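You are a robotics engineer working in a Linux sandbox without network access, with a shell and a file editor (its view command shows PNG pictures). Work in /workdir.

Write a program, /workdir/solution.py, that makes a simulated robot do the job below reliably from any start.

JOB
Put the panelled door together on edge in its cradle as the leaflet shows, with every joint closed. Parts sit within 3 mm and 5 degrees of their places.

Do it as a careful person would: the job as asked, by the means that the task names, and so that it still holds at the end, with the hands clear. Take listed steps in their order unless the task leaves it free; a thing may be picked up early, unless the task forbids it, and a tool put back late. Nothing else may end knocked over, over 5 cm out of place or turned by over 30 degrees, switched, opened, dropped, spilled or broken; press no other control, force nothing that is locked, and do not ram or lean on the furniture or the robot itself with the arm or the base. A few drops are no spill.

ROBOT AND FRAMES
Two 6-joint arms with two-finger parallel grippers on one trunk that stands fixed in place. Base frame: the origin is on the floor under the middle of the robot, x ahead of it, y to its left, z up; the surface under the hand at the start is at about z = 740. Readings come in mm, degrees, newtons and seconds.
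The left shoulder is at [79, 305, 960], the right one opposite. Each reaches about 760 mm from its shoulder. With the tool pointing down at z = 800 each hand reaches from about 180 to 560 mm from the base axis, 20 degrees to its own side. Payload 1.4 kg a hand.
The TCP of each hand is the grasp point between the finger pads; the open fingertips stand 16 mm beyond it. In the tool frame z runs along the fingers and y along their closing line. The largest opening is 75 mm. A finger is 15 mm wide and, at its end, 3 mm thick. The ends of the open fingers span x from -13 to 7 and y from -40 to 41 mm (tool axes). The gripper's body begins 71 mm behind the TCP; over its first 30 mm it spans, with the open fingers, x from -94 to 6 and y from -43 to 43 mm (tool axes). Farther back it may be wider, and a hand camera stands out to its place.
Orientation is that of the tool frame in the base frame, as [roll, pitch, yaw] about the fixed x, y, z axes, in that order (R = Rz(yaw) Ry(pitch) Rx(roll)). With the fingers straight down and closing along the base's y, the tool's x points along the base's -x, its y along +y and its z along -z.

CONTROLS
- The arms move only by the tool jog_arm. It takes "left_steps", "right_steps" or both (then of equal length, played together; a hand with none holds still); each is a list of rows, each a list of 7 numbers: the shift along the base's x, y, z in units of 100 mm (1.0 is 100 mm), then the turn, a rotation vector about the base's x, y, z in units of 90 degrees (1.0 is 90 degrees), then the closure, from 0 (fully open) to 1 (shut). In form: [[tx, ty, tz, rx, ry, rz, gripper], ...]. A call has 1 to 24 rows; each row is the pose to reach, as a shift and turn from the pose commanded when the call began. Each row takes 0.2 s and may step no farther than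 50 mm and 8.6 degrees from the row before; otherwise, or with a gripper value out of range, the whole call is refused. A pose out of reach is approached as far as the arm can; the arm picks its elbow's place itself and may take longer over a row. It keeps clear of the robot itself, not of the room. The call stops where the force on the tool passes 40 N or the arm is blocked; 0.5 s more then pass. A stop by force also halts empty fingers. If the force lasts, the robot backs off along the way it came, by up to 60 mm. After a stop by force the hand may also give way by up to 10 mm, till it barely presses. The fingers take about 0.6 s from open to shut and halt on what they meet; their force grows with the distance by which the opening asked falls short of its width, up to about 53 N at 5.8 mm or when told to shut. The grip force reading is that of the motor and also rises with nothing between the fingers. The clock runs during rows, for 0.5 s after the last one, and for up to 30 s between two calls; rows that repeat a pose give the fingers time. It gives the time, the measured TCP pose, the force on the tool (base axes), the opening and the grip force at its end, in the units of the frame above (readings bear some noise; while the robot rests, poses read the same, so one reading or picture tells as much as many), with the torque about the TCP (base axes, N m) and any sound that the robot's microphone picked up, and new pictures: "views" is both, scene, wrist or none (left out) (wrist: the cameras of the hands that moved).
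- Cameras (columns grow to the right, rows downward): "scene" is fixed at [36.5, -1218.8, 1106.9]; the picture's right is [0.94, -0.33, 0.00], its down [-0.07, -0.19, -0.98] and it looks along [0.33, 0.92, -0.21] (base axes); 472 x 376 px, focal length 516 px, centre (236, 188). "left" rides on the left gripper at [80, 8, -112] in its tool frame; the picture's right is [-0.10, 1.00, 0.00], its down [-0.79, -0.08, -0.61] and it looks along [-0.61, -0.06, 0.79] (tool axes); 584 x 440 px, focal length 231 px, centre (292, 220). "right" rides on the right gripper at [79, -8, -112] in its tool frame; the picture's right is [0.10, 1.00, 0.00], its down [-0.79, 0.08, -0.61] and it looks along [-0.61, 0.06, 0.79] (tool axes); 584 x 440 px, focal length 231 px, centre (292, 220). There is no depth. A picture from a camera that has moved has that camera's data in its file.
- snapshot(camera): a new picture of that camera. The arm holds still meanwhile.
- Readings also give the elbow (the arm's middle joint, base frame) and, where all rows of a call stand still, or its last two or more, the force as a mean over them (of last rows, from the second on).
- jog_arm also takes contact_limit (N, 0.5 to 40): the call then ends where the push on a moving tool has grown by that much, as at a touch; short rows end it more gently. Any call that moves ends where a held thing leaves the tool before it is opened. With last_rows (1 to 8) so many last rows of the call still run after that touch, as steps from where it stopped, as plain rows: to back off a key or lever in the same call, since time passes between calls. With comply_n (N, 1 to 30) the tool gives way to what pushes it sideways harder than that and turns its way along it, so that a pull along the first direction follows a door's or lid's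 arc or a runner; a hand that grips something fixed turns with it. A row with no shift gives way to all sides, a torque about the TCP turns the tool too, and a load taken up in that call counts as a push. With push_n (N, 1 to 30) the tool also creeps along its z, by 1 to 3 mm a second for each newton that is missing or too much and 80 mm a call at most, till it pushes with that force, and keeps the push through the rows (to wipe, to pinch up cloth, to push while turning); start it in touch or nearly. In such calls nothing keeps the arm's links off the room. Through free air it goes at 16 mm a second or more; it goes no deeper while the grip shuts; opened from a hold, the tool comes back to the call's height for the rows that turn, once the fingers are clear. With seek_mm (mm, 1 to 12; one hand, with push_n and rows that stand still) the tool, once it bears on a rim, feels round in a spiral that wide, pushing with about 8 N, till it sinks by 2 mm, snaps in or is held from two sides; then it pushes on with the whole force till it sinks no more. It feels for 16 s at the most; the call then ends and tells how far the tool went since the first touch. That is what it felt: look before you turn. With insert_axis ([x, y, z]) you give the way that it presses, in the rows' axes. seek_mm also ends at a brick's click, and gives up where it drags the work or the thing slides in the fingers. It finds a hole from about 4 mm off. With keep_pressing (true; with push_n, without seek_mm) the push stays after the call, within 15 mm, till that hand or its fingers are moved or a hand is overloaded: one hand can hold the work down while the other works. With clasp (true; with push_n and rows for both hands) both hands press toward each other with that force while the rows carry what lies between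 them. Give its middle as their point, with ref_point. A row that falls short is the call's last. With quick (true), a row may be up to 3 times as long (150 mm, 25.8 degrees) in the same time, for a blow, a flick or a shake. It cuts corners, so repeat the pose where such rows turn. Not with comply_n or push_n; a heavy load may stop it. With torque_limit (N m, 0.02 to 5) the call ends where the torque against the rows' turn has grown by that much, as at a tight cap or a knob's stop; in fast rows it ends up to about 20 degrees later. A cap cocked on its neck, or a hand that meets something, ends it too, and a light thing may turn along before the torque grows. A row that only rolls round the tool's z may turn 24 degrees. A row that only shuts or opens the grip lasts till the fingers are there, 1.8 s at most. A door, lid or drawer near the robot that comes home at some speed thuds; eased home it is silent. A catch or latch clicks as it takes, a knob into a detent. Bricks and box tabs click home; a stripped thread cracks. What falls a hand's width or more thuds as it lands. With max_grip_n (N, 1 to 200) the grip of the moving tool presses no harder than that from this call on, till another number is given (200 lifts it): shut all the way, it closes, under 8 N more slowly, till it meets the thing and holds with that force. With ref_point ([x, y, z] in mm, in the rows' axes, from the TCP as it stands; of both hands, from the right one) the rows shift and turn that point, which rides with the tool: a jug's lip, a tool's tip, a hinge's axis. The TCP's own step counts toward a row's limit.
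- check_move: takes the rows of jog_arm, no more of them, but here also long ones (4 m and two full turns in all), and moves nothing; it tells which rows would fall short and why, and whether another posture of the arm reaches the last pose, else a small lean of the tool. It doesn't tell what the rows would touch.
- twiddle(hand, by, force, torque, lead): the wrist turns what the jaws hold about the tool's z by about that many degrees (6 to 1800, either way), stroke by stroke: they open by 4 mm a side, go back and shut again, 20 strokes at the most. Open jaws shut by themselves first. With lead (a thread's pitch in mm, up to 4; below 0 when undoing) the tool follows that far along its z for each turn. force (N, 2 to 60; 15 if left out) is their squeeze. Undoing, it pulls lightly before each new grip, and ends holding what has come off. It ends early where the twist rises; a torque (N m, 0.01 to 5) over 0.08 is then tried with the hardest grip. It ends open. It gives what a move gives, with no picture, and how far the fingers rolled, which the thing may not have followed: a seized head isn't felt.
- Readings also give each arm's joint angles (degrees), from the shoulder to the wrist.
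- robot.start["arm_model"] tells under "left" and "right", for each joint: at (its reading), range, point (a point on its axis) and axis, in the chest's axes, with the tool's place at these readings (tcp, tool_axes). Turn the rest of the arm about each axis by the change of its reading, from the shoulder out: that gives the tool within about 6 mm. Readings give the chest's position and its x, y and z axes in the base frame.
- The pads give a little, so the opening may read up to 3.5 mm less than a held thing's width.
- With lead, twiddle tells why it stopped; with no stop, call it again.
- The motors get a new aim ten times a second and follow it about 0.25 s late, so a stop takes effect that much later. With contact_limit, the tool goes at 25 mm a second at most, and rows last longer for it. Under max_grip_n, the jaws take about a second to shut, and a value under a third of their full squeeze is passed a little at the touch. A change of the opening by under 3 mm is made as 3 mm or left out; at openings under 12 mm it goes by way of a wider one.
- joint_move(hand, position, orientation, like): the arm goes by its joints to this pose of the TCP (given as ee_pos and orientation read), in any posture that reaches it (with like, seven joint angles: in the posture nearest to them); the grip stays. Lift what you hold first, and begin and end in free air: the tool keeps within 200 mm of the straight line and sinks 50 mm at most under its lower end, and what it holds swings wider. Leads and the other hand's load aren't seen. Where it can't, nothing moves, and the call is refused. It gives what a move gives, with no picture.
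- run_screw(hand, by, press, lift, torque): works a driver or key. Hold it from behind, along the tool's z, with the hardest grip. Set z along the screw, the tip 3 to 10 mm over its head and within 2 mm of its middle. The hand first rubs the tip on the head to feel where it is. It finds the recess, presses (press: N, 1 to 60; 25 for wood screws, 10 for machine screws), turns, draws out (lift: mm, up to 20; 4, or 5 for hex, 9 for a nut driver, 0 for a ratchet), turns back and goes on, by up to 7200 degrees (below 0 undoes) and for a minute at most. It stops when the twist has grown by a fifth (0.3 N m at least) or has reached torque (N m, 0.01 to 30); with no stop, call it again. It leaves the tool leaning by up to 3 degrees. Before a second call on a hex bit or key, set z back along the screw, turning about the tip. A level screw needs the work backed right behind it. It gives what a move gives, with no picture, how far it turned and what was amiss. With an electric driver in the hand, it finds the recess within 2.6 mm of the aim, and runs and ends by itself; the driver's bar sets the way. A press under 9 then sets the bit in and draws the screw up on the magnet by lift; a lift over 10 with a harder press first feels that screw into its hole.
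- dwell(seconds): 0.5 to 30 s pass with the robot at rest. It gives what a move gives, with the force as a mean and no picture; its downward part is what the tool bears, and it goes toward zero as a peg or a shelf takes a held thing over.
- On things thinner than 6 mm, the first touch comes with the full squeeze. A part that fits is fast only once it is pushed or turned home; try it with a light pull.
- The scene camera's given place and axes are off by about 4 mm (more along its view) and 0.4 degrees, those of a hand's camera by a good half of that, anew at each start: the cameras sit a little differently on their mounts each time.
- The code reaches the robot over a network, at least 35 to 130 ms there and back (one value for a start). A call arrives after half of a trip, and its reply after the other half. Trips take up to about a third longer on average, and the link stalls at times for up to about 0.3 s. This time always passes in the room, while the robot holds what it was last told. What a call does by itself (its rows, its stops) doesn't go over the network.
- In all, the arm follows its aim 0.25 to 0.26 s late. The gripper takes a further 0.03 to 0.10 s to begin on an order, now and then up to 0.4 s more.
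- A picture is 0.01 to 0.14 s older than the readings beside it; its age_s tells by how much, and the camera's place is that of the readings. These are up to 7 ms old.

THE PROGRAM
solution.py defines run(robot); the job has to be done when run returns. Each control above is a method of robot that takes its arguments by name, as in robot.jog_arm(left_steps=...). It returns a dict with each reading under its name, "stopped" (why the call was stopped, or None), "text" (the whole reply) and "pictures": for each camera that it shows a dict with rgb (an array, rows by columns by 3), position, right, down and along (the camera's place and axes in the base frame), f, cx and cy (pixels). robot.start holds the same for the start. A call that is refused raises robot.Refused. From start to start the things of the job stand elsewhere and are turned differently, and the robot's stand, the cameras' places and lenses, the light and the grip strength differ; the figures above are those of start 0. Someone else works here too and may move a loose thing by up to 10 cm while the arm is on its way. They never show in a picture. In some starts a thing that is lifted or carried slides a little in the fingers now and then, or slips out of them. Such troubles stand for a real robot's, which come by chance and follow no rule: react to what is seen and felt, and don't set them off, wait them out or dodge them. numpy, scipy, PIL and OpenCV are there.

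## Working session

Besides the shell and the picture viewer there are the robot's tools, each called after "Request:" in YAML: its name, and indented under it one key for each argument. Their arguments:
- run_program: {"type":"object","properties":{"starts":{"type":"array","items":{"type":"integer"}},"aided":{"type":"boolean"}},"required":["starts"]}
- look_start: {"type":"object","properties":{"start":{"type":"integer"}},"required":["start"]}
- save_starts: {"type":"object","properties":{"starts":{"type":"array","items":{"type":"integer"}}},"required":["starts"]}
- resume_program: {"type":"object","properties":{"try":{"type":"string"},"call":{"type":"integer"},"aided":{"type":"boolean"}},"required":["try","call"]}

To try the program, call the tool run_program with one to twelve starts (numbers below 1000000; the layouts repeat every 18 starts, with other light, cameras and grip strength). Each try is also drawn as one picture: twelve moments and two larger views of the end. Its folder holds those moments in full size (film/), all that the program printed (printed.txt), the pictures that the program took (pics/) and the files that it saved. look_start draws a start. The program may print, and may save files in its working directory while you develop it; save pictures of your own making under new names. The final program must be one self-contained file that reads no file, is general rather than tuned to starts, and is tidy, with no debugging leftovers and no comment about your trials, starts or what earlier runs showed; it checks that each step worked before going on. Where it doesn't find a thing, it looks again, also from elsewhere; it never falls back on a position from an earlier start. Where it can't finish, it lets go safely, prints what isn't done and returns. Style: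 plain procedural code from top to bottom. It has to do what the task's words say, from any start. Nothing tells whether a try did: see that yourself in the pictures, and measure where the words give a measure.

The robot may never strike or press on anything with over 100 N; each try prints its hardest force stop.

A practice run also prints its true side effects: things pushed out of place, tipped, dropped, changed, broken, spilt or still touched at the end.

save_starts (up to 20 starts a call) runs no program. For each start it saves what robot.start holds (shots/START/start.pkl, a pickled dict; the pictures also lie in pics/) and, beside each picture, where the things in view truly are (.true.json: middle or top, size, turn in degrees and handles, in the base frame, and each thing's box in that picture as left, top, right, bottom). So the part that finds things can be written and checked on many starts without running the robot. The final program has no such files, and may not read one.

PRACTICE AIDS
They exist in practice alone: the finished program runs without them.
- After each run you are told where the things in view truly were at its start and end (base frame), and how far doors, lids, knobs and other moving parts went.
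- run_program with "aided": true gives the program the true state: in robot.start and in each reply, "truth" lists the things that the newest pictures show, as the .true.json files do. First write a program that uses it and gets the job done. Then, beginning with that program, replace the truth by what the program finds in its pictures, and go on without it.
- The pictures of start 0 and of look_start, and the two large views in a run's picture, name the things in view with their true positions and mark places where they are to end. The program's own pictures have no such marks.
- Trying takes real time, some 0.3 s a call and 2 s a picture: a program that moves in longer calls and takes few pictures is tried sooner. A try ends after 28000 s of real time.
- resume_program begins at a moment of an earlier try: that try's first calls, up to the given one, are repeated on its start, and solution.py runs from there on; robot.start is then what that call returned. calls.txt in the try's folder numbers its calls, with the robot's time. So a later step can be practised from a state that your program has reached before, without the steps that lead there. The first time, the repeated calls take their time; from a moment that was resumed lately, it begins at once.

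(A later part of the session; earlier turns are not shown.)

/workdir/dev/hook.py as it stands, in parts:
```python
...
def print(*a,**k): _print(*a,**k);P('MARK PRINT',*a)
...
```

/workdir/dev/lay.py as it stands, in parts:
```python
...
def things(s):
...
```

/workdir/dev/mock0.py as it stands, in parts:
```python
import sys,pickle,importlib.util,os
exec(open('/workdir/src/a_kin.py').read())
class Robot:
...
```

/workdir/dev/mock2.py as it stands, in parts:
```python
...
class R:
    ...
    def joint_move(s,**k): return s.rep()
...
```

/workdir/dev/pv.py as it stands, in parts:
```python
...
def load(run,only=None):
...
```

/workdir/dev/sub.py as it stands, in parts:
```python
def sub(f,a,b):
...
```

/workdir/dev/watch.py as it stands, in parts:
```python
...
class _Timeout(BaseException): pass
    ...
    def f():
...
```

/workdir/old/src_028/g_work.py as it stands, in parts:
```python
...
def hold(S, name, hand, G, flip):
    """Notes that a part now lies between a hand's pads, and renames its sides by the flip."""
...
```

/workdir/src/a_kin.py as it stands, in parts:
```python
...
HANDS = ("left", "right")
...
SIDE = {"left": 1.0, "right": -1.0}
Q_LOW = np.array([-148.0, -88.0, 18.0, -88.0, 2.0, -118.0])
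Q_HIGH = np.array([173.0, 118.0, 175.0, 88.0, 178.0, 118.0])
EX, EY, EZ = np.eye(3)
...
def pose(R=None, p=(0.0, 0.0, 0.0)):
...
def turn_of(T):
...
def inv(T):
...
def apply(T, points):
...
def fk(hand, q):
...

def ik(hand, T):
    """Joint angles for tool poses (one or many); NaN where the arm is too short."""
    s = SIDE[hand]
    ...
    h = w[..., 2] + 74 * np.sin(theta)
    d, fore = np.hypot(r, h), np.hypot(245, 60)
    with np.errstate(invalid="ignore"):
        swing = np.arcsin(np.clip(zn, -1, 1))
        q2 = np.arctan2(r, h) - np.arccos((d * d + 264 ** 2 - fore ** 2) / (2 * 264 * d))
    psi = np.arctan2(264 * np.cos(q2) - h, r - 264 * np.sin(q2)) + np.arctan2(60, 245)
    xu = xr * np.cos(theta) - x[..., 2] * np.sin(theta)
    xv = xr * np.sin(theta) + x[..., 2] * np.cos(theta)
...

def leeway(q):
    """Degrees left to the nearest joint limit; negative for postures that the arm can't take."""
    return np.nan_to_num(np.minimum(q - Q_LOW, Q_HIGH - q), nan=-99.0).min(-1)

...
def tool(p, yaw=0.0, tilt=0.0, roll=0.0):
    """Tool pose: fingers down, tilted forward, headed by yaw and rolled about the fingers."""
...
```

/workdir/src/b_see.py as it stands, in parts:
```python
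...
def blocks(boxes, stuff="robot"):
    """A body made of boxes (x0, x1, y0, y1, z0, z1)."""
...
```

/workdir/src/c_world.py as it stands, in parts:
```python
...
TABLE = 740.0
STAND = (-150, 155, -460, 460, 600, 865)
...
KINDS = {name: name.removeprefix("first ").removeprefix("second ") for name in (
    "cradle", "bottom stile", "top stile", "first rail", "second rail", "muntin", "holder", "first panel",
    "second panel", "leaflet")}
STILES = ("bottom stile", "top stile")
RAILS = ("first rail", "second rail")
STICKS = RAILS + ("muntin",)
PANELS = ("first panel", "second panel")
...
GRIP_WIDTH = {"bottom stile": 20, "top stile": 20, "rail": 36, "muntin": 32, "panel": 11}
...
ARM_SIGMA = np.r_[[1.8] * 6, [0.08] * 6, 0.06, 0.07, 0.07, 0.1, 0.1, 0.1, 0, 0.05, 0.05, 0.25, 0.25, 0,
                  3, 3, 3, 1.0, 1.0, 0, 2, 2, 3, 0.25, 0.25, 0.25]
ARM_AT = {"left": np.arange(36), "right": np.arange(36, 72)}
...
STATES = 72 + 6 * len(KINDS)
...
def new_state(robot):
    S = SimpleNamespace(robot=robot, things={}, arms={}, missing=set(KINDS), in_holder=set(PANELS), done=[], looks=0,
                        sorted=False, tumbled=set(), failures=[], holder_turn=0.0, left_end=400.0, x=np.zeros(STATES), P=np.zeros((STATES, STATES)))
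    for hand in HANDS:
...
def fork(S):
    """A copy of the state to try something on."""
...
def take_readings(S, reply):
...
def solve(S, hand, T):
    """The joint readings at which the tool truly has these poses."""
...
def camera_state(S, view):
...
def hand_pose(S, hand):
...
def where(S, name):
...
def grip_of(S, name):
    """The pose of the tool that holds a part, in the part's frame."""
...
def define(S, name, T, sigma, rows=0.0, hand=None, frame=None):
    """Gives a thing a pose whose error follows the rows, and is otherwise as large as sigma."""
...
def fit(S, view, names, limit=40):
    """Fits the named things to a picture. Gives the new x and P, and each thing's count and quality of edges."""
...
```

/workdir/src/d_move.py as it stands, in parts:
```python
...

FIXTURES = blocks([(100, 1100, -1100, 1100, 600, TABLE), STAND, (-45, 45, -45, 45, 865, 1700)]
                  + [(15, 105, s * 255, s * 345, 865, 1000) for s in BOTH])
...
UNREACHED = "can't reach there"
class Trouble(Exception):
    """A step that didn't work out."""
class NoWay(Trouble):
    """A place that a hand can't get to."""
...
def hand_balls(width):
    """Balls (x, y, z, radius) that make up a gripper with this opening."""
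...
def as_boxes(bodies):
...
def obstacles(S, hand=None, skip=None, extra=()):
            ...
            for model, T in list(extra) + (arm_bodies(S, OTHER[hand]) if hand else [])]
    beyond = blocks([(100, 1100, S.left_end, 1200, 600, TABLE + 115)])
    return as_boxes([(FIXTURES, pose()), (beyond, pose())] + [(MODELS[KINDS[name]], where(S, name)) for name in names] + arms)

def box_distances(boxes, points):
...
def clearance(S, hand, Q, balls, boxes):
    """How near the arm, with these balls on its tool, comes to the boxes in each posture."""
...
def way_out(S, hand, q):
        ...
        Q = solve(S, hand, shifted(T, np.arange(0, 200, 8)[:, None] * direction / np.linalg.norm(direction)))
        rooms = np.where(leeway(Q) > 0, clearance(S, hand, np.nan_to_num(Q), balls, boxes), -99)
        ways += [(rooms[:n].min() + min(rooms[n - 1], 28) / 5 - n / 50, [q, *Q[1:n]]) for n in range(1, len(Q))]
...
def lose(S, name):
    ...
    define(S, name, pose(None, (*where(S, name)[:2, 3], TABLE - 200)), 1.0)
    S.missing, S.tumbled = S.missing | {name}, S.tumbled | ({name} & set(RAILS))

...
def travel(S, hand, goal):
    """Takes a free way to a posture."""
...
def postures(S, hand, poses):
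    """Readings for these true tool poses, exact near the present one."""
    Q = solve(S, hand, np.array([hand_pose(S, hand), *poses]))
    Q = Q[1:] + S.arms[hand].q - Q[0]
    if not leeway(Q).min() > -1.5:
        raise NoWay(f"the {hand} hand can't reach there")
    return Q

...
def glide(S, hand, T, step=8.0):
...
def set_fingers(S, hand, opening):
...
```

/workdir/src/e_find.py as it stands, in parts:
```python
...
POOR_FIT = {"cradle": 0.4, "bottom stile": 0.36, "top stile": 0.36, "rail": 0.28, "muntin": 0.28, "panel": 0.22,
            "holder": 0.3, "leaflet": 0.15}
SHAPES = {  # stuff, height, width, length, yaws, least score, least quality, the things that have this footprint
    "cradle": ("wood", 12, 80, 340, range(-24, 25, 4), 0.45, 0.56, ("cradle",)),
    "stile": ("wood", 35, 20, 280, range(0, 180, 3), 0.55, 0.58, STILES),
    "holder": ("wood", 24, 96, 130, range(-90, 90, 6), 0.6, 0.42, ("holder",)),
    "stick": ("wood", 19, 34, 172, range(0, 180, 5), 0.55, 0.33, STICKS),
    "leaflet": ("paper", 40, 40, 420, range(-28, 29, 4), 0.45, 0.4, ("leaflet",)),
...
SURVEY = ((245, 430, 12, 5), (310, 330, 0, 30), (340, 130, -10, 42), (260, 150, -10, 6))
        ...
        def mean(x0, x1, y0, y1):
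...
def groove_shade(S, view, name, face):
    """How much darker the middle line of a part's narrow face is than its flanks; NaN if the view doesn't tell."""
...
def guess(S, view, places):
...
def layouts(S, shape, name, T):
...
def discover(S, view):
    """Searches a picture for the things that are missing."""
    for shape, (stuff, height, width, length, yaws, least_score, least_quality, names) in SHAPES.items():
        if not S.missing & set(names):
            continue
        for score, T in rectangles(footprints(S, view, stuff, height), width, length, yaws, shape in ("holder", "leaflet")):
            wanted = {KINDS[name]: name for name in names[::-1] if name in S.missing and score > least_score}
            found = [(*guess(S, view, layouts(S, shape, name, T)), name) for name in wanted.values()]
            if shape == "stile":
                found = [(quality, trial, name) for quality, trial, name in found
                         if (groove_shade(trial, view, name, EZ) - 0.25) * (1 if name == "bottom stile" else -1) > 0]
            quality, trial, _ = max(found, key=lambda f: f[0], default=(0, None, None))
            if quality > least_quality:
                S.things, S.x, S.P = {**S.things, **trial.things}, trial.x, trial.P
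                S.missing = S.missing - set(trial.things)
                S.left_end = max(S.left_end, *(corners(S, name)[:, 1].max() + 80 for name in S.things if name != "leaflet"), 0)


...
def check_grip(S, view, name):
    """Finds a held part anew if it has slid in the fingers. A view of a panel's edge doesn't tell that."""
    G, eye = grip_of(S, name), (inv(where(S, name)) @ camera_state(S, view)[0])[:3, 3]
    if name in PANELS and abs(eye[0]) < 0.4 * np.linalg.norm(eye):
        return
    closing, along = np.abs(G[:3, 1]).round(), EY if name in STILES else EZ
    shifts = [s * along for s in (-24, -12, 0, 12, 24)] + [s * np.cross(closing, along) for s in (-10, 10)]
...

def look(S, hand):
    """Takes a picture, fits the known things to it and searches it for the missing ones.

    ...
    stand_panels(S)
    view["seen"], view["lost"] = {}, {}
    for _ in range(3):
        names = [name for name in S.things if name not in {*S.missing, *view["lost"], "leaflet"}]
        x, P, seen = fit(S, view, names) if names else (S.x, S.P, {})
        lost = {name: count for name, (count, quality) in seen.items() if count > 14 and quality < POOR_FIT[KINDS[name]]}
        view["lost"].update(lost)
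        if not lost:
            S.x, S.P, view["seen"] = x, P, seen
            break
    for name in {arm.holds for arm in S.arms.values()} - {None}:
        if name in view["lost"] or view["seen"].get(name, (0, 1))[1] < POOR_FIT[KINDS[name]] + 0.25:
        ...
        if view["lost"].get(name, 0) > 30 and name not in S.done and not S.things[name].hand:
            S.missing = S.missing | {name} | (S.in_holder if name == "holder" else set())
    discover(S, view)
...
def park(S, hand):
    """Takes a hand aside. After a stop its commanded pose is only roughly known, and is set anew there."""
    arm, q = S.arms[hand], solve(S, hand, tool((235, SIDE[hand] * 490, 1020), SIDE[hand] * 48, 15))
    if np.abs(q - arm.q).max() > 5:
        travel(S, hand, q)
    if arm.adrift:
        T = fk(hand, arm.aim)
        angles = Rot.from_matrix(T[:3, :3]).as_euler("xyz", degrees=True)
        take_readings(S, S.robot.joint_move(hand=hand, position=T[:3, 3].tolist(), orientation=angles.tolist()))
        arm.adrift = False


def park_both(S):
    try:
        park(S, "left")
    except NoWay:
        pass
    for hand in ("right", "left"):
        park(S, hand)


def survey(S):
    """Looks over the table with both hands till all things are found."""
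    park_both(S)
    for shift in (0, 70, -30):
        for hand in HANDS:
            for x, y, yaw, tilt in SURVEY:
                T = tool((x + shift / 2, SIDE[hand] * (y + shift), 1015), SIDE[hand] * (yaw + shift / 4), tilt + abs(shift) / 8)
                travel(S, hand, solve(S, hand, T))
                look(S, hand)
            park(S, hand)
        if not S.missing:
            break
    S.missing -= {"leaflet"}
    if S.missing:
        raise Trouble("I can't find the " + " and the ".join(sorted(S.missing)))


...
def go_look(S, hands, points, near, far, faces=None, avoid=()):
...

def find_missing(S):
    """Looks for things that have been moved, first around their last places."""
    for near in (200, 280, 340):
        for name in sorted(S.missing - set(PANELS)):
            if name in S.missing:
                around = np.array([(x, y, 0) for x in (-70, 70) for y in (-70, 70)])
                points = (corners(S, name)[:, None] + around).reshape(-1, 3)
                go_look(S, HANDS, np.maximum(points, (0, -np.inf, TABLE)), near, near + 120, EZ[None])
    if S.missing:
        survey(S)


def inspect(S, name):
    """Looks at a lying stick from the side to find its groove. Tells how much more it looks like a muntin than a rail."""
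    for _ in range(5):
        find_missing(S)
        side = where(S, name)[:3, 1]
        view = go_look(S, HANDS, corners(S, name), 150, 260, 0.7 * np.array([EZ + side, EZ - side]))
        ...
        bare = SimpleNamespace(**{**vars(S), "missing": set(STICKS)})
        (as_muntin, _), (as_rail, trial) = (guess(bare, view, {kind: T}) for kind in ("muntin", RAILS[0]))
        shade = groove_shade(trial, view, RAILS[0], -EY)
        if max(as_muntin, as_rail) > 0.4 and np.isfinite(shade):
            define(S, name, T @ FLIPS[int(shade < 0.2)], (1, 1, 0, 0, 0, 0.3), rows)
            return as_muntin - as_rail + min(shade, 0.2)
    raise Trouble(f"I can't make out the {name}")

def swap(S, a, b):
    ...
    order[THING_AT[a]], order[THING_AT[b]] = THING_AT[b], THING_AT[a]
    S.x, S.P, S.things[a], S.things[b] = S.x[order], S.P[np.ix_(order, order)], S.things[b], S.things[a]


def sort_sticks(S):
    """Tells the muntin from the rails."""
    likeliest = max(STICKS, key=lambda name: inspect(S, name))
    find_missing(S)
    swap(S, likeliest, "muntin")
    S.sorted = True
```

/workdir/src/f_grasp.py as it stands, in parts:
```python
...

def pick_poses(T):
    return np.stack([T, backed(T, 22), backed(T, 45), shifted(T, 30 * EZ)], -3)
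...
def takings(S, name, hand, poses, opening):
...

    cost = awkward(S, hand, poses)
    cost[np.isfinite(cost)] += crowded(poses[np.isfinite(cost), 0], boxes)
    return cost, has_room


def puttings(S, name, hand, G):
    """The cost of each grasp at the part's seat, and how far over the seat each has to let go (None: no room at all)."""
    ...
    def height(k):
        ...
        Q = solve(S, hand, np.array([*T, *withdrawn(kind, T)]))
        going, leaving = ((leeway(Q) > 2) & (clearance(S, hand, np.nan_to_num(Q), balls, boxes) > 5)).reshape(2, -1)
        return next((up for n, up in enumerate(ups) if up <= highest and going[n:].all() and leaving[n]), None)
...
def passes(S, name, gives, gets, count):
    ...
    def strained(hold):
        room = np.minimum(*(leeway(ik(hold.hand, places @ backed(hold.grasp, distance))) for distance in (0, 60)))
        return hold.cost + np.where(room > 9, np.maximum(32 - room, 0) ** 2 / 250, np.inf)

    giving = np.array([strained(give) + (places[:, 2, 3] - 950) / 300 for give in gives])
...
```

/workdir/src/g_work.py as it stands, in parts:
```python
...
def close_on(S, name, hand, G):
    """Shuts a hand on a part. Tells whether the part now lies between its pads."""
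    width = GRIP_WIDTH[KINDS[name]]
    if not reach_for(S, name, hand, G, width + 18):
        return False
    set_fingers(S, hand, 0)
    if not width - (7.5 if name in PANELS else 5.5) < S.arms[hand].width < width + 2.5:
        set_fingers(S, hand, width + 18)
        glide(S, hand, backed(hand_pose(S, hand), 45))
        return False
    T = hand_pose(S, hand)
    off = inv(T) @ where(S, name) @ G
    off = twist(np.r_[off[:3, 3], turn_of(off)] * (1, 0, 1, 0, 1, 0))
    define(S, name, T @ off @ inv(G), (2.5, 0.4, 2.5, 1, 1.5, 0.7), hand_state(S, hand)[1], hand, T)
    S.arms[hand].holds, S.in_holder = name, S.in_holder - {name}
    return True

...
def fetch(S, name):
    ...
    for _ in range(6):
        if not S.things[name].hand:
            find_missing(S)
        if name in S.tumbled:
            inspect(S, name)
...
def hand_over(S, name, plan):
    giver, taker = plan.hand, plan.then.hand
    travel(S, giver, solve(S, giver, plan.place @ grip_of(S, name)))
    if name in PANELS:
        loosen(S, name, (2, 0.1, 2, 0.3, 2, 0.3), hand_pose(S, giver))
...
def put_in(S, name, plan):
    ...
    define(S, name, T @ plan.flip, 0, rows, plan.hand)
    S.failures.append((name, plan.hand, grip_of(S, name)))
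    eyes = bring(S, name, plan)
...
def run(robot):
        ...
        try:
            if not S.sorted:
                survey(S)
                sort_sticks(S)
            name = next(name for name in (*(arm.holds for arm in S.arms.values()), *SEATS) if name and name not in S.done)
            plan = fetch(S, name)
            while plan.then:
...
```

```bash
cd /workdir; cat > /tmp/e1.py <<'E'
exec(open('dev/sub.py').read())
# --- reach
sub('src/a_kin.py','Q_LOW = np.array([-148.0, -88.0, 18.0,','Q_LOW = np.array([-148.0, -88.0, 30.0,')
sub('src/a_kin.py','''def ik(hand, T):
    """Joint angles for tool poses (one or many); NaN where the arm is too short."""''','''def ik(hand, T, reach=516.0):
    """Joint angles for tool poses (one or many), drawn in to where the wrist is within reach of the shoulder."""''')
sub('src/a_kin.py','''    d, fore = np.hypot(r, h), np.hypot(245, 60)
    with np.errstate(invalid="ignore"):
        swing = np.arcsin(np.clip(zn, -1, 1))
        q2 = np.arctan2(r, h) - np.arccos((d * d + 264 ** 2 - fore ** 2) / (2 * 264 * d))
    psi = np.arctan2(264 * np.cos(q2) - h, r - 264 * np.sin(q2)) + np.arctan2(60, 245)
''','''    d, lean = np.clip(np.hypot(r, h), 20, reach), np.arctan2(r, h)
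    swing = np.arcsin(np.clip(zn, -1, 1))
    q2 = lean - np.arccos((d * d + 264 ** 2 - 245 ** 2 - 60 ** 2) / (2 * 264 * d))
    psi = np.arctan2(264 * np.cos(q2) - d * np.cos(lean), d * np.sin(lean) - 264 * np.sin(q2)) + np.arctan2(60, 245)
''')
sub('src/a_kin.py','return np.nan_to_num(np.minimum(q - Q_LOW, Q_HIGH - q), nan=-99.0).min(-1)','return np.minimum(q - Q_LOW, Q_HIGH - q).min(-1)')
sub('src/d_move.py','clearance(S, hand, np.nan_to_num(Q), balls, boxes), -99)','clearance(S, hand, Q, balls, boxes), -99)')
sub('src/f_grasp.py','clearance(S, hand, np.nan_to_num(Q), balls, boxes) > 5','clearance(S, hand, Q, balls, boxes) > 5')
sub('src/d_move.py','''    """Readings for these true tool poses, exact near the present one."""
    Q = solve(S, hand, np.array([hand_pose(S, hand), *poses]))
    Q = Q[1:] + S.arms[hand].q - Q[0]
    if not leeway(Q).min() > -1.5:
        raise NoWay(f"the {hand} hand can't reach there")
''','''    """Readings for these true tool poses, exact near the present one and never at full stretch."""
    Q = solve(S, hand, np.array([hand_pose(S, hand), *poses]))
    Q = ik(hand, fk(hand, Q[1:] + S.arms[hand].q - Q[0]), 510)
    if leeway(Q).min() < -5:
        raise NoWay(f"the {hand} hand {UNREACHED}")
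''')
sub('src/d_move.py','FIXTURES = blocks([(100, 1100, -1100, 1100, 600, TABLE), STAND, (-45, 45, -45, 45, 865, 1700)]','FIXTURES = blocks([(100, 1100, -1100, 1100, 600, TABLE), np.add(STAND, (0, 12, 0, 0, 0, 12)), (-45, 45, -45, 45, 865, 1700)]')
sub('src/d_move.py','''    beyond = blocks([(100, 1100, S.left_end, 1200, 600, TABLE + 115)])
''','''    beyond = blocks([(100, 1100, S.left_end, 1200, 600, TABLE + 115)] + [(220, 1100, -1100, 1100, 600, TABLE + 160)] * ("holder" not in S.things))
''')
sub('src/d_move.py','S.missing, S.tumbled = S.missing | {name}, S.tumbled | ({name} & set(RAILS))','S.missing = S.missing | {name}')
sub('src/c_world.py','''sorted=False, tumbled=set(), failures=[], holder_turn=0.0, left_end=400.0, x=np.zeros(STATES), P=np.zeros((STATES, STATES)))''',
'''unsure=set(), hints=[], lenience=0.0, failures=[], holder_turn=0.0, left_end=400.0,
                        x=np.zeros(STATES), P=np.zeros((STATES, STATES)))''')
# --- discovery
sub('src/e_find.py','range(0, 180, 3), 0.55, 0.58, STILES','range(0, 180, 3), 0.62, 0.58, STILES')
sub('src/e_find.py','range(-90, 90, 6), 0.6, 0.42,','range(-90, 90, 6), 0.6, 0.5,')
sub('src/e_find.py','range(0, 180, 5), 0.55, 0.33, STICKS','range(0, 180, 5), 0.65, 0.33, STICKS')
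sub('src/e_find.py','''    """Searches a picture for the things that are missing."""
    for shape, (stuff, height, width, length, yaws, least_score, least_quality, names) in SHAPES.items():
        if not S.missing & set(names):
            continue
        for score, T in rectangles(footprints(S, view, stuff, height), width, length, yaws, shape in ("holder", "leaflet")):
            wanted = {KINDS[name]: name for name in names[::-1] if name in S.missing and score > least_score}
            found = [(*guess(S, view, layouts(S, shape, name, T)), name) for name in wanted.values()]
            if shape == "stile":
                found = [(quality, trial, name) for quality, trial, name in found
                         if (groove_shade(trial, view, name, EZ) - 0.25) * (1 if name == "bottom stile" else -1) > 0]
            quality, trial, _ = max(found, key=lambda f: f[0], default=(0, None, None))
            if quality > least_quality:
                S.things, S.x, S.P = {**S.things, **trial.things}, trial.x, trial.P
                S.missing = S.missing - set(trial.things)
                S.left_end = max(S.left_end, *(corners(S, name)[:, 1].max() + 80 for name in S.things if name != "leaflet"), 0)
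''','''    """Searches a picture for the things that are missing. Doubtful finds are kept as hints."""
    for shape, (stuff, height, width, length, yaws, least_score, least_quality, names) in SHAPES.items():
        if not S.missing & set(names):
            continue
        for score, T in rectangles(footprints(S, view, stuff, height), width, length, yaws, shape in ("holder", "leaflet")):
            wanted = {KINDS[name]: name for name in names[::-1] if name in S.missing}
            found = [(*guess(S, view, layouts(S, shape, name, T)), name) for name in wanted.values()]
            for quality, trial, name in sorted(found, key=lambda f: -f[0]):
                upright = name not in STILES or (groove_shade(trial, view, name, EZ) - 0.25) * (1 if name == STILES[0] else -1) > 0
                if upright and score > least_score - S.lenience and quality > least_quality - S.lenience / 2:
                    S.things, S.x, S.P = {**S.things, **trial.things}, trial.x, trial.P
                    S.missing, S.unsure = S.missing - set(trial.things), S.unsure | ({name} & set(STICKS))
                    S.left_end = max(S.left_end, corners(S, name)[:, 1].max() + 80 * (name != "leaflet"))
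                    break
                if quality > least_quality - 0.1:
                    S.hints.append((score + quality - least_quality, set(names), corners(trial, name)))
''')
sub('src/e_find.py','''def look(S, hand):
''','''def follow(S, view):
    """Fits the known things to a view, but for those that aren't where they should be. Tells how well that went."""
    view["seen"], view["lost"] = {}, {}
    for _ in range(3):
        names = [name for name in S.things if name not in {*S.missing, *view["lost"], "leaflet"}]
        x, P, seen = fit(S, view, names) if names else (S.x, S.P, {})
        lost = {name: count for name, (count, quality) in seen.items() if count > 14 and quality < POOR_FIT[KINDS[name]]}
        view["lost"].update(lost)
        if not lost:
            S.x, S.P, view["seen"] = x, P, seen
            break
    return sum(count * (quality - 0.2) for count, quality in view["seen"].values())


def look(S, hand):
''')
sub('src/e_find.py','''    view["seen"], view["lost"] = {}, {}
    for _ in range(3):
        names = [name for name in S.things if name not in {*S.missing, *view["lost"], "leaflet"}]
        x, P, seen = fit(S, view, names) if names else (S.x, S.P, {})
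        lost = {name: count for name, (count, quality) in seen.items() if count > 14 and quality < POOR_FIT[KINDS[name]]}
        view["lost"].update(lost)
        if not lost:
            S.x, S.P, view["seen"] = x, P, seen
            break
    for name in {arm.holds''','''    trial, anew = fork(S), dict(view)
    merit = follow(S, view)
    if "cradle" in view["lost"] or len(view["lost"]) > 1:
        trial.P[ARM_AT[hand], ARM_AT[hand]] += (0.3 * ARM_SIGMA) ** 2
        if follow(trial, anew) > 1.2 * merit + 15 and len(anew["lost"]) < len(view["lost"]):
            S.x, S.P, view = trial.x, trial.P, anew
    for name in {arm.holds''')
sub('src/e_find.py','''    """Finds a held part anew if it has slid in the fingers. A view of a panel's edge doesn't tell that."""
    G, eye = grip_of(S, name), (inv(where(S, name)) @ camera_state(S, view)[0])[:3, 3]
    if name in PANELS and abs(eye[0]) < 0.4 * np.linalg.norm(eye):
        return
''','''    """Finds a held part anew if it has slid in the fingers. A panel doesn't show that edge on, or deep in its grooves."""
    G, eye = grip_of(S, name), (inv(where(S, name)) @ camera_state(S, view)[0])[:3, 3]
    if name in PANELS and (abs(eye[0]) < 0.4 * np.linalg.norm(eye) or np.all(np.abs(offset(S, name, foot_of(name))) < (6, 8, 100))):
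        return
''')
sub('src/e_find.py','''    """Takes a hand aside. After a stop its commanded pose is only roughly known, and is set anew there."""
    arm, q = S.arms[hand], solve(S, hand, tool((235, SIDE[hand] * 490, 1020), SIDE[hand] * 48, 15))
    if np.abs(q - arm.q).max() > 5:
        travel(S, hand, q)
    if arm.adrift:
        T = fk(hand, arm.aim)
        angles = Rot.from_matrix(T[:3, :3]).as_euler("xyz", degrees=True)
        take_readings(S, S.robot.joint_move(hand=hand, position=T[:3, 3].tolist(), orientation=angles.tolist()))
        arm.adrift = False


def park_both(S):
    try:
        park(S, "left")
    except NoWay:
        pass
    for hand in ("right", "left"):
        park(S, hand)


def survey(S):
    """Looks over the table with both hands till all things are found."""
    park_both(S)
    for shift in (0, 70, -30):
        for hand in HANDS:
            for x, y, yaw, tilt in SURVEY:
                T = tool((x + shift / 2, SIDE[hand] * (y + shift), 1015), SIDE[hand] * (yaw + shift / 4), tilt + abs(shift) / 8)
                travel(S, hand, solve(S, hand, T))
                look(S, hand)
            park(S, hand)
        if not S.missing:
            break
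    S.missing -= {"leaflet"}
    if S.missing:
        raise Trouble("I can't find the " + " and the ".join(sorted(S.missing)))
''','''    """Takes a hand aside, if there is a way. After a stop its commanded pose is only roughly known, and is set anew there."""
    arm, q = S.arms[hand], solve(S, hand, tool((235, SIDE[hand] * 490, 1020), SIDE[hand] * 48, 15))
    with suppress(NoWay):
        if np.abs(q - arm.q).max() > 5:
            travel(S, hand, q)
        if arm.adrift:
            T = fk(hand, arm.aim)
            angles = Rot.from_matrix(T[:3, :3]).as_euler("xyz", degrees=True)
            take_readings(S, S.robot.joint_move(hand=hand, position=T[:3, 3].tolist(), orientation=angles.tolist()))
            arm.adrift = False


def park_both(S):
    for hand in ("left", "right", "left"):
        park(S, hand)
''')
sub('src/e_find.py','''def find_missing(S):
    """Looks for things that have been moved, first around their last places."""
    for near in (200, 280, 340):
        for name in sorted(S.missing - set(PANELS)):
            if name in S.missing:
                around = np.array([(x, y, 0) for x in (-70, 70) for y in (-70, 70)])
                points = (corners(S, name)[:, None] + around).reshape(-1, 3)
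                go_look(S, HANDS, np.maximum(points, (0, -np.inf, TABLE)), near, near + 120, EZ[None])
    if S.missing:
        survey(S)
''','''def follow_hints(S):
    """Takes a closer look at what may have been missing things."""
    visited = []
    for _, names, points in sorted(S.hints, key=lambda hint: -hint[0]):
        taken = visited + [where(S, name)[:3, 3] for name in S.things if name not in S.missing]
        if S.missing & names and len(visited) < 6 and all(np.linalg.norm(points.mean(0) - p) > 50 for p in taken):
            visited.append(points.mean(0))
            with suppress(NoWay):
                go_look(S, HANDS, points, 240, 400, EZ[None])
    S.hints = []


def survey(S):
    """Looks over the table with both hands till all things are found, each time from elsewhere and less strictly."""
    for S.lenience, shift in ((0, 0), (0.05, 70), (0.1, -30)):
        park_both(S)
        shift += 7 * len(S.failures) % 25
        for hand in HANDS:
            for x, y, yaw, tilt in SURVEY:
                T = tool((x + shift / 2, SIDE[hand] * (y + shift), 1015), SIDE[hand] * (yaw + shift / 4), tilt + abs(shift) / 8)
                with suppress(NoWay):
                    travel(S, hand, solve(S, hand, T))
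                    look(S, hand)
            park(S, hand)
        follow_hints(S)
        if not S.missing:
            break
    S.missing, S.lenience = S.missing - {"leaflet"}, 0
    if S.missing:
        raise Trouble("I can't find the " + " and the ".join(sorted(S.missing)))


def find_missing(S):
    """Looks for the things that are missing, first around their last places."""
    for near in (200, 280, 340):
        for name in sorted(S.missing & set(S.things) - set(PANELS)):
            if name in S.missing:
                around = np.array([(x, y, 0) for x in (-70, 70) for y in (-70, 70)])
                points = (corners(S, name)[:, None] + around).reshape(-1, 3)
                with suppress(NoWay):
                    go_look(S, HANDS, np.maximum(points, (0, -np.inf, TABLE)), near, near + 120, EZ[None])
        follow_hints(S)
    if S.missing:
        survey(S)
''')
sub('src/e_find.py','''        (as_muntin, _), (as_rail, trial) = (guess(bare, view, {kind: T}) for kind in ("muntin", RAILS[0]))
        shade = groove_shade(trial, view, RAILS[0], -EY)
        if max(as_muntin, as_rail) > 0.4 and np.isfinite(shade):
            define(S, name, T @ FLIPS[int(shade < 0.2)], (1, 1, 0, 0, 0, 0.3), rows)
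            return as_muntin - as_rail + min(shade, 0.2)
''','''        (as_muntin, _), (as_rail, trial), (as_rails_back, _) = (
            guess(bare, view, {kind: T @ FLIPS[k]}) for kind, k in (("muntin", 0), (RAILS[0], 0), (RAILS[0], 1)))
        shade = groove_shade(trial, view, RAILS[0], -EY)
        if max(as_muntin, as_rail, as_rails_back) > 0.42 - attempt / 25 and np.isfinite(shade):
            define(S, name, T @ FLIPS[int(shade < 0.2)], (1, 1, 0, 0, 0, 0.3), rows)
            return as_muntin - max(as_rail, as_rails_back) + min(shade, 0.2)
''')
sub('src/e_find.py','''    for _ in range(5):
        find_missing(S)
        side''','''    for attempt in range(5):
        find_missing(S)
        side''')
sub('src/e_find.py','''    """Tells the muntin from the rails."""
    likeliest = max(STICKS, key=lambda name: inspect(S, name))
    find_missing(S)
    swap(S, likeliest, "muntin")
    S.sorted = True
''','''    """Finds what is missing. Of the sticks that are newly found, tells the muntin from the rails and how these lie."""
    find_missing(S)
    for _ in range(4):
        names, likeness = sorted(S.unsure), {}
        for name in names * (names != ["muntin"]):
            likeness[name] = inspect(S, name)
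        if "muntin" in likeness:
            swap(S, max(likeness, key=likeness.get), "muntin")
        S.unsure = S.unsure - set(names)
        find_missing(S)
''')
sub('src/e_find.py','''    S.x, S.P, S.things[a], S.things[b] = S.x[order], S.P[np.ix_(order, order)], S.things[b], S.things[a]
''','''    S.x, S.P, S.things[a], S.things[b] = S.x[order], S.P[np.ix_(order, order)], S.things[b], S.things[a]
    S.missing = {{a: b, b: a}.get(name, name) for name in S.missing}
''')
# --- failure memory
sub('src/f_grasp.py','''def pick_poses(T):''','''def shunned(S, name, hand, T):
    """A cost for each tool pose that is like one where this hand has failed with this part."""
    return sum(3 * np.exp(-np.linalg.norm(turn_of(T @ inv(failed)), axis=-1) / 18 - np.linalg.norm((T - failed)[..., :3, 3], axis=-1) / 80)
               for part, failer, failed in S.failures if (part, failer) == (name, hand))


def pick_poses(T):''')
sub('src/f_grasp.py','''    cost = awkward(S, hand, poses)
    cost[np.isfinite(cost)] += crowded''','''    cost = awkward(S, hand, poses) + shunned(S, name, hand, poses[:, 0])
    cost[np.isfinite(cost)] += crowded''')
sub('src/f_grasp.py','''    cost = awkward(S, hand, poses)
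    some = np.isfinite(cost)
    cost[some] += clumsy(S, hand, poses[some, 1]) + crowded(poses[some, 0], boxes)
    for failed in [put for other, putter, put in S.failures if (other, putter) == (name, hand)]:
        cost += 2 * np.exp(-np.linalg.norm(turn_of(G @ inv(failed)), axis=-1) / 15)
''','''    cost = awkward(S, hand, poses) + shunned(S, name, hand, goal @ G)
    some = np.isfinite(cost)
    cost[some] += clumsy(S, hand, poses[some, 1]) + crowded(poses[some, 0], boxes)
''')
sub('src/f_grasp.py','''        return hold.cost + np.where(room > 9, np.maximum(32 - room, 0) ** 2 / 250, np.inf)
''','''        cost = hold.cost + shunned(S, name, hold.hand, places @ hold.grasp)
        return cost + np.where(room > 9, np.maximum(32 - room, 0) ** 2 / 250, np.inf)
''')
sub('src/g_work.py','''    width = GRIP_WIDTH[KINDS[name]]
    if not reach_for(S, name, hand, G, width + 18):
        return False
    set_fingers(S, hand, 0)
    if not width - (7.5 if name in PANELS else 5.5) < S.arms[hand].width < width + 2.5:
        set_fingers(S, hand, width + 18)
        glide(S, hand, backed(hand_pose(S, hand), 45))
        return False
''','''    width = GRIP_WIDTH[KINDS[name]]
    S.failures.append((name, hand, where(S, name) @ G))
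    if not reach_for(S, name, hand, G, width + 18):
        return False
    set_fingers(S, hand, 0)
    if name in RAILS and abs(S.arms[hand].width - GRIP_WIDTH["muntin"] + 0.6) < 1.2 and not S.things[name].hand and "muntin" not in S.done:
        swap(S, name, "muntin")
        S.unsure = S.unsure | {name}
    if name in S.unsure or not width - (7.5 if name in PANELS else 5.5) < S.arms[hand].width < width + 2.5:
        set_fingers(S, hand, width + 18)
        glide(S, hand, backed(hand_pose(S, hand), 45))
        return False
    S.failures.pop()
''')
sub('src/g_work.py','''            find_missing(S)
        if name in S.tumbled:
            inspect(S, name)
            S.tumbled = S.tumbled - {name}
''','''            sort_sticks(S)
''')
sub('src/g_work.py','''    travel(S, giver, solve(S, giver, plan.place @ grip_of(S, name)))
''','''    S.failures.append((name, giver, plan.place @ grip_of(S, name)))
    travel(S, giver, solve(S, giver, plan.place @ grip_of(S, name)))
    S.failures.pop()
''')
sub('src/g_work.py','S.failures.append((name, plan.hand, grip_of(S, name)))','S.failures.append((name, plan.hand, seat(S, name) @ grip_of(S, name)))')
sub('src/g_work.py','''            if not S.sorted:
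                survey(S)
                sort_sticks(S)
            name = next(name for name in (*(arm.holds for arm in S.arms.values()), *SEATS) if name and name not in S.done)
''','''            name = next(name for name in (*(arm.holds for arm in S.arms.values()), *SEATS) if name and name not in S.done)
''')
sub('src/g_work.py','''        if not S.things[name].hand:
            sort_sticks(S)
''','''        if not any(arm.holds for arm in S.arms.values()):
            sort_sticks(S)
''')
E
python3 /tmp/e1.py && grep -n "nan" src/*.py; (timeout 500 python3 dev/t3.py 0,1,2,3,4,5,6,7,8 > /tmp/a0.txt 2>&1 & timeout 500 python3 dev/t3.py 9,10,11,12,13,14,15,16,17 > /tmp/a1.txt 2>&1; wait); cat /tmp/a0.txt /tmp/a1.txt
```

```text
src/e_find.py:104:        return np.nan
0 (470, -30) 3s l c2.7 p18,3 dir-90/40 h0 | r c0.2 p0,-17 dir0/70 h0 | rl c6.9 p-0,39 dir-0/65 h0 | r c0.4 p0,-17 dir-0/75 h0 | r c3.8 p30,66 dir90/70 h24 | r c2.8 p10,52 dir90/60 h12 | l c3.2 p18,3 dir-90/45 h0
1 (370, 70) 4s l c0.1 p0,3 dir-90/0 h0 | r c4.9 p0,25 dir0/85 h0 | rl c6.6 p-0,39 dir-0/55 h0 | rl c5.9 p0,-3 dir0/45 h0 | r c3.3 p40,52 dir90/60 h36 | r c0.3 p0,52 dir90/45 h0 | l c1.0 p0,3 dir-90/20 h0
2 (470, 70) 5s l c0.5 p0,3 dir-90/0 h0 | r c1.2 p0,-17 dir0/75 h0 | rl c5.8 p-0,25 dir-0/65 h0 | rl c6.0 p0,11 dir0/60 h0 | r c5.2 p10,66 dir90/75 h60 | r c2.5 p0,52 dir90/60 h12 | l c2.0 p0,3 dir-90/35 h0
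3 (470, -30) 3s l c2.1 p0,10 dir-90/40 h0 | r c0.5 p0,-17 dir0/75 h0 | rl c6.4 p-0,25 dir-0/65 h0 | r c1.8 p0,-3 dir0/85 h0 | r c3.8 p30,66 dir90/70 h24 | r c8.5 p0,52 dir90/80 h36 | l c3.2 p18,3 dir-90/45 h0
4 (420, 170) 4s l c0.1 p0,3 dir-90/0 h0 | rl c5.8 p0,-3 dir0/60 h0 | rl c5.8 p-0,25 dir-0/65 h0 | rl c6.0 p0,11 dir0/60 h0 | r c7.6 p10,66 dir90/75 h60 | r c1.6 p0,52 dir90/60 h12 | l c1.7 p0,3 dir-90/30 h0
5 (470, 170) 4s l c2.9 p18,3 dir-90/40 h0 | l c4.7 p0,-45 dir0/70 h0 | rl c5.8 p-0,25 dir-0/65 h0 | r c2.9 p0,25 dir-0/95 h0 | lr c8.9 p-0,66 dir90/95 h48 | r c2.6 p0,52 dir90/70 h24 | l c3.3 p0,3 dir-90/35 h0
6 (470, 120) 5s l c1.5 p0,10 dir-90/25 h0 | r c3.1 p0,11 dir0/90 h0 | rl c5.8 p-0,25 dir-0/65 h0 | rl c6.0 p0,11 dir0/60 h0 | lr c8.2 p-0,66 dir90/95 h48 | r c4.4 p10,66 dir90/75 h24 | l c2.2 p0,3 dir-90/35 h0
7 (520, 170) 4s l c0.4 p0,3 dir-90/0 h0 | rl c6.3 p0,25 dir0/60 h0 | rl c5.8 p-0,25 dir-0/65 h0 | r c0.9 p0,-17 dir0/80 h0 | ----NONE---- | lr c7.8 p-20,66 dir90/80 h12 | lr c11.1 p-36,10 dir90/70 h0
8 (520, 170) 5s l c0.4 p0,3 dir-90/0 h0 | rl c7.1 p0,-45 dir0/70 h0 | rl c6.3 p-0,25 dir-0/55 h0 | r c0.9 p0,-17 dir0/80 h0 | rlr c12.0 p-10,66 dir90/100 h60 | r c3.5 p0,66 dir90/90 h36 | lr c10.7 p-36,10 dir90/70 h0
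9 (420, -30) 5s l c1.2 p0,10 dir-90/15 h0 | r c1.1 p0,-17 dir0/80 h0 | rl c6.4 p-0,25 dir-0/65 h0 | rl c6.0 p0,11 dir0/60 h0 | r c4.4 p10,36 dir90/45 h24 | ----NONE---- | l c1.7 p0,3 dir-90/35 h0
10 (470, 20) 4s l c1.3 p0,10 dir-90/15 h0 | rl c5.0 p0,-17 dir0/75 h0 | rl c5.9 p-0,25 dir-0/65 h0 | r c0.4 p0,-17 dir-0/75 h0 | ----NONE---- | ----NONE---- | l c2.7 p0,10 dir-90/40 h0
11 (520, -30) 4s r c2.3 p0,10 dir90/35 h0 | r c0.2 p0,-17 dir0/70 h0 | rl c6.9 p-0,25 dir-0/65 h0 | r c3.7 p0,11 dir-0/90 h0 | ----NONE---- | ----NONE---- | l c6.6 p36,10 dir-90/55 h0
12 (470, 20) 4s l c1.3 p0,10 dir-90/15 h0 | r c0.4 p0,-17 dir0/70 h0 | rl c5.9 p-0,25 dir-0/65 h0 | r c0.2 p0,-17 dir-0/70 h0 | r c4.1 p30,66 dir90/70 h24 | r c3.0 p0,52 dir90/65 h24 | l c2.7 p0,10 dir-90/40 h0
13 (370, -30) 4s l c0.3 p0,3 dir-90/0 h0 | ----NONE---- | rl c8.7 p-0,39 dir-0/45 h0 | ----NONE---- | rl c4.1 p-0,52 dir-90/45 h0 | r c0.7 p0,52 dir90/45 h0 | l c1.2 p0,3 dir-90/25 h0
14 (470, 70) 3s l c0.5 p0,3 dir-90/0 h0 | r c1.2 p0,-17 dir0/75 h0 | rl c5.8 p-0,25 dir-0/65 h0 | r c0.2 p0,-17 dir-0/70 h0 | ----NONE---- | ----NONE---- | l c2.0 p0,3 dir-90/35 h0
15 (420, 120) 4s l c0.1 p0,3 dir-90/0 h0 | r c2.9 p0,-17 dir0/80 h0 | rl c5.8 p-0,25 dir-0/65 h0 | r c0.8 p0,-17 dir-0/75 h0 | r c4.4 p10,66 dir90/75 h60 | r c1.3 p0,52 dir90/60 h12 | l c1.4 p0,3 dir-90/30 h0
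16 (420, 120) 5s l c0.1 p0,3 dir-90/0 h0 | r c2.9 p0,-17 dir0/80 h0 | rl c5.8 p-0,25 dir-0/65 h0 | r c0.4 p0,-17 dir0/65 h0 | lr c7.8 p-0,66 dir90/95 h48 | lr c5.9 p0,66 dir90/60 h0 | l c1.4 p0,3 dir-90/30 h0
17 (370, 120) 4s l c0.1 p0,3 dir-90/0 h0 | rl c6.2 p0,-3 dir0/45 h0 | rl c6.6 p-0,39 dir-0/55 h0 | rl c6.7 p0,53 dir0/60 h0 | r c3.0 p30,66 dir90/70 h24 | lr c4.4 p-0,52 dir90/45 h0 | l c1.0 p0,3 dir-90/20 h0
```

```bash
cd /workdir; head -c 1200 dev/stand.py; grep -l check_move dev/ex*.py dev/t*.py; grep -E 'plan|CHECK' runs/032_start67/out.txt | cut -c1-200; grep -H CHECK runs/0{2,3}*/out.txt | grep -v start40 | cut -c1-210
```

```text
exec(open('dev/cal1.py').read().split("if __name__")[0])
ims=[]
def draw(im,v,C,box,T=np.eye(4),col=(0,255,255),s=1.2):
    for a,b,_ in solid([box])['lines']:
        P=apply(inv(C)@T,a+np.linspace(0,1,30)[:,None]*(b-a));P=P[P[:,2]>50]
        if len(P)>1: cv2.polylines(im,[np.round((project(v,P)+.5)*s).astype('i4')],False,col,1)
LEAF={13:(667,31,-94),15:(732,147,-90),17:(680,230,-96)}
for s in(1,4,8,13,15,17):
    p=pickle.load(open(f'shots/{s}/start.pkl','rb'))['pictures']['scene'];v=make_view(p);C=camera_pose(p)
    im=cv2.resize((255*(p['rgb']/255.)**.7).astype('u1'),None,fx=1.2,fy=1.2)
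    draw(im,v,C,(-150,150,-420,420,840,890))
    if s in LEAF:
        T=pose(rot((LEAF[s][2]+90)*EZ),(*LEAF[s][:2],740));draw(im,v,C,(-96,96,-210,210,0,265),T,(255,0,255))
        draw(im,v,C,(-1,1,-210,210,0,305),T@pose(rot(30*EY),(-95,0,0)),(255,0,0))
    ims.append(im)
sheet(ims,3,'dev/s.png')
dev/ex8.py
dev/ex9.py
[28] plan bottom stile l c0.6 p0,10 dir76/0 h0
[64] plan first rail ----NONE----
[64] plan first rail rl c6.1 p0,39 dir-1/60 h0
[64] plan first rail rl c6.1 p0,39 dir-1/60 h0
[64] plan first rail rl c6.5 p0,53 dir-1/60 h0
[64] plan first rail rl c5.3 p0,11 dir-1/60 h0
[64] plan first rail r c1.9 p0,-17 dir-1/80 h0
[64] plan first rail r c0.4 p0,-17 dir-1/65 h0
[82] plan first rail r c0.6 p0,-17 dir-1/70 h0
[215] plan first rail rl c7.8 p0,53 dir-1/45 h0
[262] plan second rail rl c6.6 p-0,25 dir-1/55 h0
[300] CHECK left hand would fall short: row 4, 10 (row 4: the arm would meet the robot's body; short by 10.0 mm and 2.0 degrees; another posture of the arm reache
[313] plan muntin rl c6.0 p0,39 dir-1/65 h0
[354] CHECK left hand would fall short: row 4, 10 (row 4: the arm would meet the robot's body; short by 20.0 mm and 5.0 degrees; another posture of the arm reache
[367] plan first panel r c4.1 p40,52 dir89/40 h48
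[398] plan first panel rl c4.4 p-0,52 dir-91/45 h0
[537] plan first panel l c1.4 p1,59 dir-93/61 h12
[645] plan first panel l c3.0 p1,61 dir-92/63 h12
[678] plan second panel r c0.5 p0,52 dir88/45 h0
[741] plan top stile l c1.2 p0,3 dir-92/25 h0
runs/031_start37/out.txt:[161] CHECK left hand would fall short: row 3, 4, 5, 9, 10, 11 (row 3: the arm would meet the robot's body; short by 5.0 mm and 1.0 degrees; another posture of th
runs/031_start37/out.txt:[783] CHECK left hand would fall short: row 1, 2, 3 (row 1: joint 6 at its end (1 is at the shoulder); short by 16.0 mm and 5.0 degrees; no clear posture reaches 
runs/031_start37/out.txt:[788] CHECK left hand would fall short: row 1, 2 (row 1: joint 6 at its end (1 is at the shoulder); short by 12.0 mm and 4.0 degrees; no clear posture reaches the
runs/031_start37/out.txt:[788] CHECK left hand would fall short: row 1, 2, 3 (row 1: joint 6 at its end (1 is at the shoulder); short by 16.0 mm and 5.0 degrees; no clear posture reaches 
runs/031_start49/out.txt:[138] CHECK left hand would fall short: row 2, 3, 4, 5, 8, 9, 10, 11, 13, 14 (row 2: the arm would meet the robot's body; short by 17.0 mm and 4.0 degrees; no cle
runs/031_start49/out.txt:[138] CHECK left hand would fall short: row 3, 4, 5, 9, 10, 11 (row 3: the arm would meet the robot's body; short by 12.0 mm and 3.0 degrees; another posture of t
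runs/031_start49/out.txt:[228] CHECK right hand would fall short: row 3, 4, 5, 6, 9, 10, 11, 12, 13, 14 (row 3: the arm would meet the robot's body; short by 18.0 mm and 4.0 degrees; no c
runs/031_start49/out.txt:[228] CHECK right hand would fall short: row 3, 4, 5, 9, 10, 11 (row 3: the arm would meet the robot's body; short by 4.0 mm and 1.0 degrees; no clear posture rea
runs/031_start49/out.txt:[391] CHECK left hand would fall short: row 3, 4, 5, 9, 10, 11 (row 3: the arm would meet the robot's body; short by 6.0 mm and 2.0 degrees; another posture of th
runs/032_start67/out.txt:[300] CHECK left hand would fall short: row 4, 10 (row 4: the arm would meet the robot's body; short by 10.0 mm and 2.0 degrees; another posture of the arm reache
runs/032_start67/out.txt:[354] CHECK left hand would fall short: row 4, 10 (row 4: the arm would meet the robot's body; short by 20.0 mm and 5.0 degrees; another posture of the arm reache
```

```bash
cd /workdir; cat > dev/t54.py <<'E'
exec(open('/workdir/dev/base.py').read())
st=pickle.load(open('shots/0/start.pkl','rb'));N=new_state(SimpleNamespace(start=st));N.x[:]=0
BX=as_boxes([(blocks([STAND]),pose())])
def parts(h,Q,w):
    T=fk(h,Q);b=hand_balls(w);d=box_distances(BX,apply(T,b[:,:3]))[...,0]-b[:,3]
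    return d.min(-1),b[d.argmin(-1)]
S=SimpleNamespace(**pickle.load(open('runs/032_start40/state_282.pkl','rb')))
for q in ([73.18,51.02,89.87,27.38,113.47,-111.41],[74.29,47.87,90.44,30.42,113.63,-110.23],[75.46,44.78,90.58,33.86,113.8,-108.97]):
    print(parts('left',np.array(q),50),clearance(N,'left',np.array(q),hand_balls(50),BX))
for r in ['032_start67','031_start49','031_start37','030_start49','032_start55']:
    f=open(f'runs/{r}/log.pkl','rb');o=[]
    for _ in range(3000):
        try: l=pickle.load(f)
        except EOFError: break
        if l['name']!='jog_arm': continue
        A=pickle.loads(l['S'])['arms']
        for h in HANDS:
            rows=l['args'].get(h+'_steps')
            if rows:
                rows=np.array(rows);B=fk(h,A[h].aim);T=pose(Rot.from_rotvec(rows[:,3:6]*90,degrees=True).as_matrix()@B[:3,:3],B[:3,3]+100*rows[:,:3])
                Q=ik(h,T);d,b=parts(h,Q,30);k=d.argmin();o.append((round(float(d[k]),1),l['n'],h[0],b[k],float(clearance(N,h,Q,hand_balls(30),BX).min().round(1))))
    print(r,sorted(o,key=lambda a:a[4])[:5])
E
python3 dev/t54.py
```

```text
(np.float64(0.800506591796875), array([ -44.,    0., -166.,   48.])) [0.8]
(np.float64(8.242317199707031), array([ -44.,    0., -105.,   42.])) [8.24]
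(np.float64(4.42327880859375), array([-80.,  30., -76.,  15.])) [4.42]
032_start67 [(-1.3, 355, 'l', array([  88.,    0., -123.,   24.]), -1.3), (-0.0, 301, 'l', array([  88.,    0., -123.,   24.]), -0.0), (0.5, 268, 'r', array([  88.,    0., -123.,   24.]), 0.5), (0.5, 269, 'r', array([  88.,    0., -123.,   24.]), 0.5), (2.6, 103, 'r', array([  88.,    0., -123.,   24.]), 2.6)]
031_start49 [(-16.2, 392, 'l', array([  88.,    0., -123.,   24.]), -16.2), (-15.5, 229, 'r', array([  88.,    0., -123.,   24.]), -15.5), (-14.8, 139, 'l', array([  88.,    0., -123.,   24.]), -14.8), (-7.7, 225, 'r', array([  88.,    0., -123.,   24.]), -7.7), (-1.3, 399, 'l', array([  88.,    0., -123.,   24.]), -1.3)]
031_start37 [(-13.2, 162, 'l', array([  88.,    0., -123.,   24.]), -13.2), (-2.1, 203, 'r', array([  88.,    0., -123.,   24.]), -2.1), (-1.8, 105, 'r', array([  88.,    0., -123.,   24.]), -1.8), (-1.8, 207, 'r', array([  88.,    0., -123.,   24.]), -1.8), (1.0, 169, 'l', array([  88.,    0., -123.,   24.]), 1.0)]Traceback (most recent call last):
  File "/workdir/dev/t54.py", line 15, in <module>
    if l['name']!='jog_arm': continue
       ~^^^^^^^^
TypeError: list indices must be integers or slices, not str
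```

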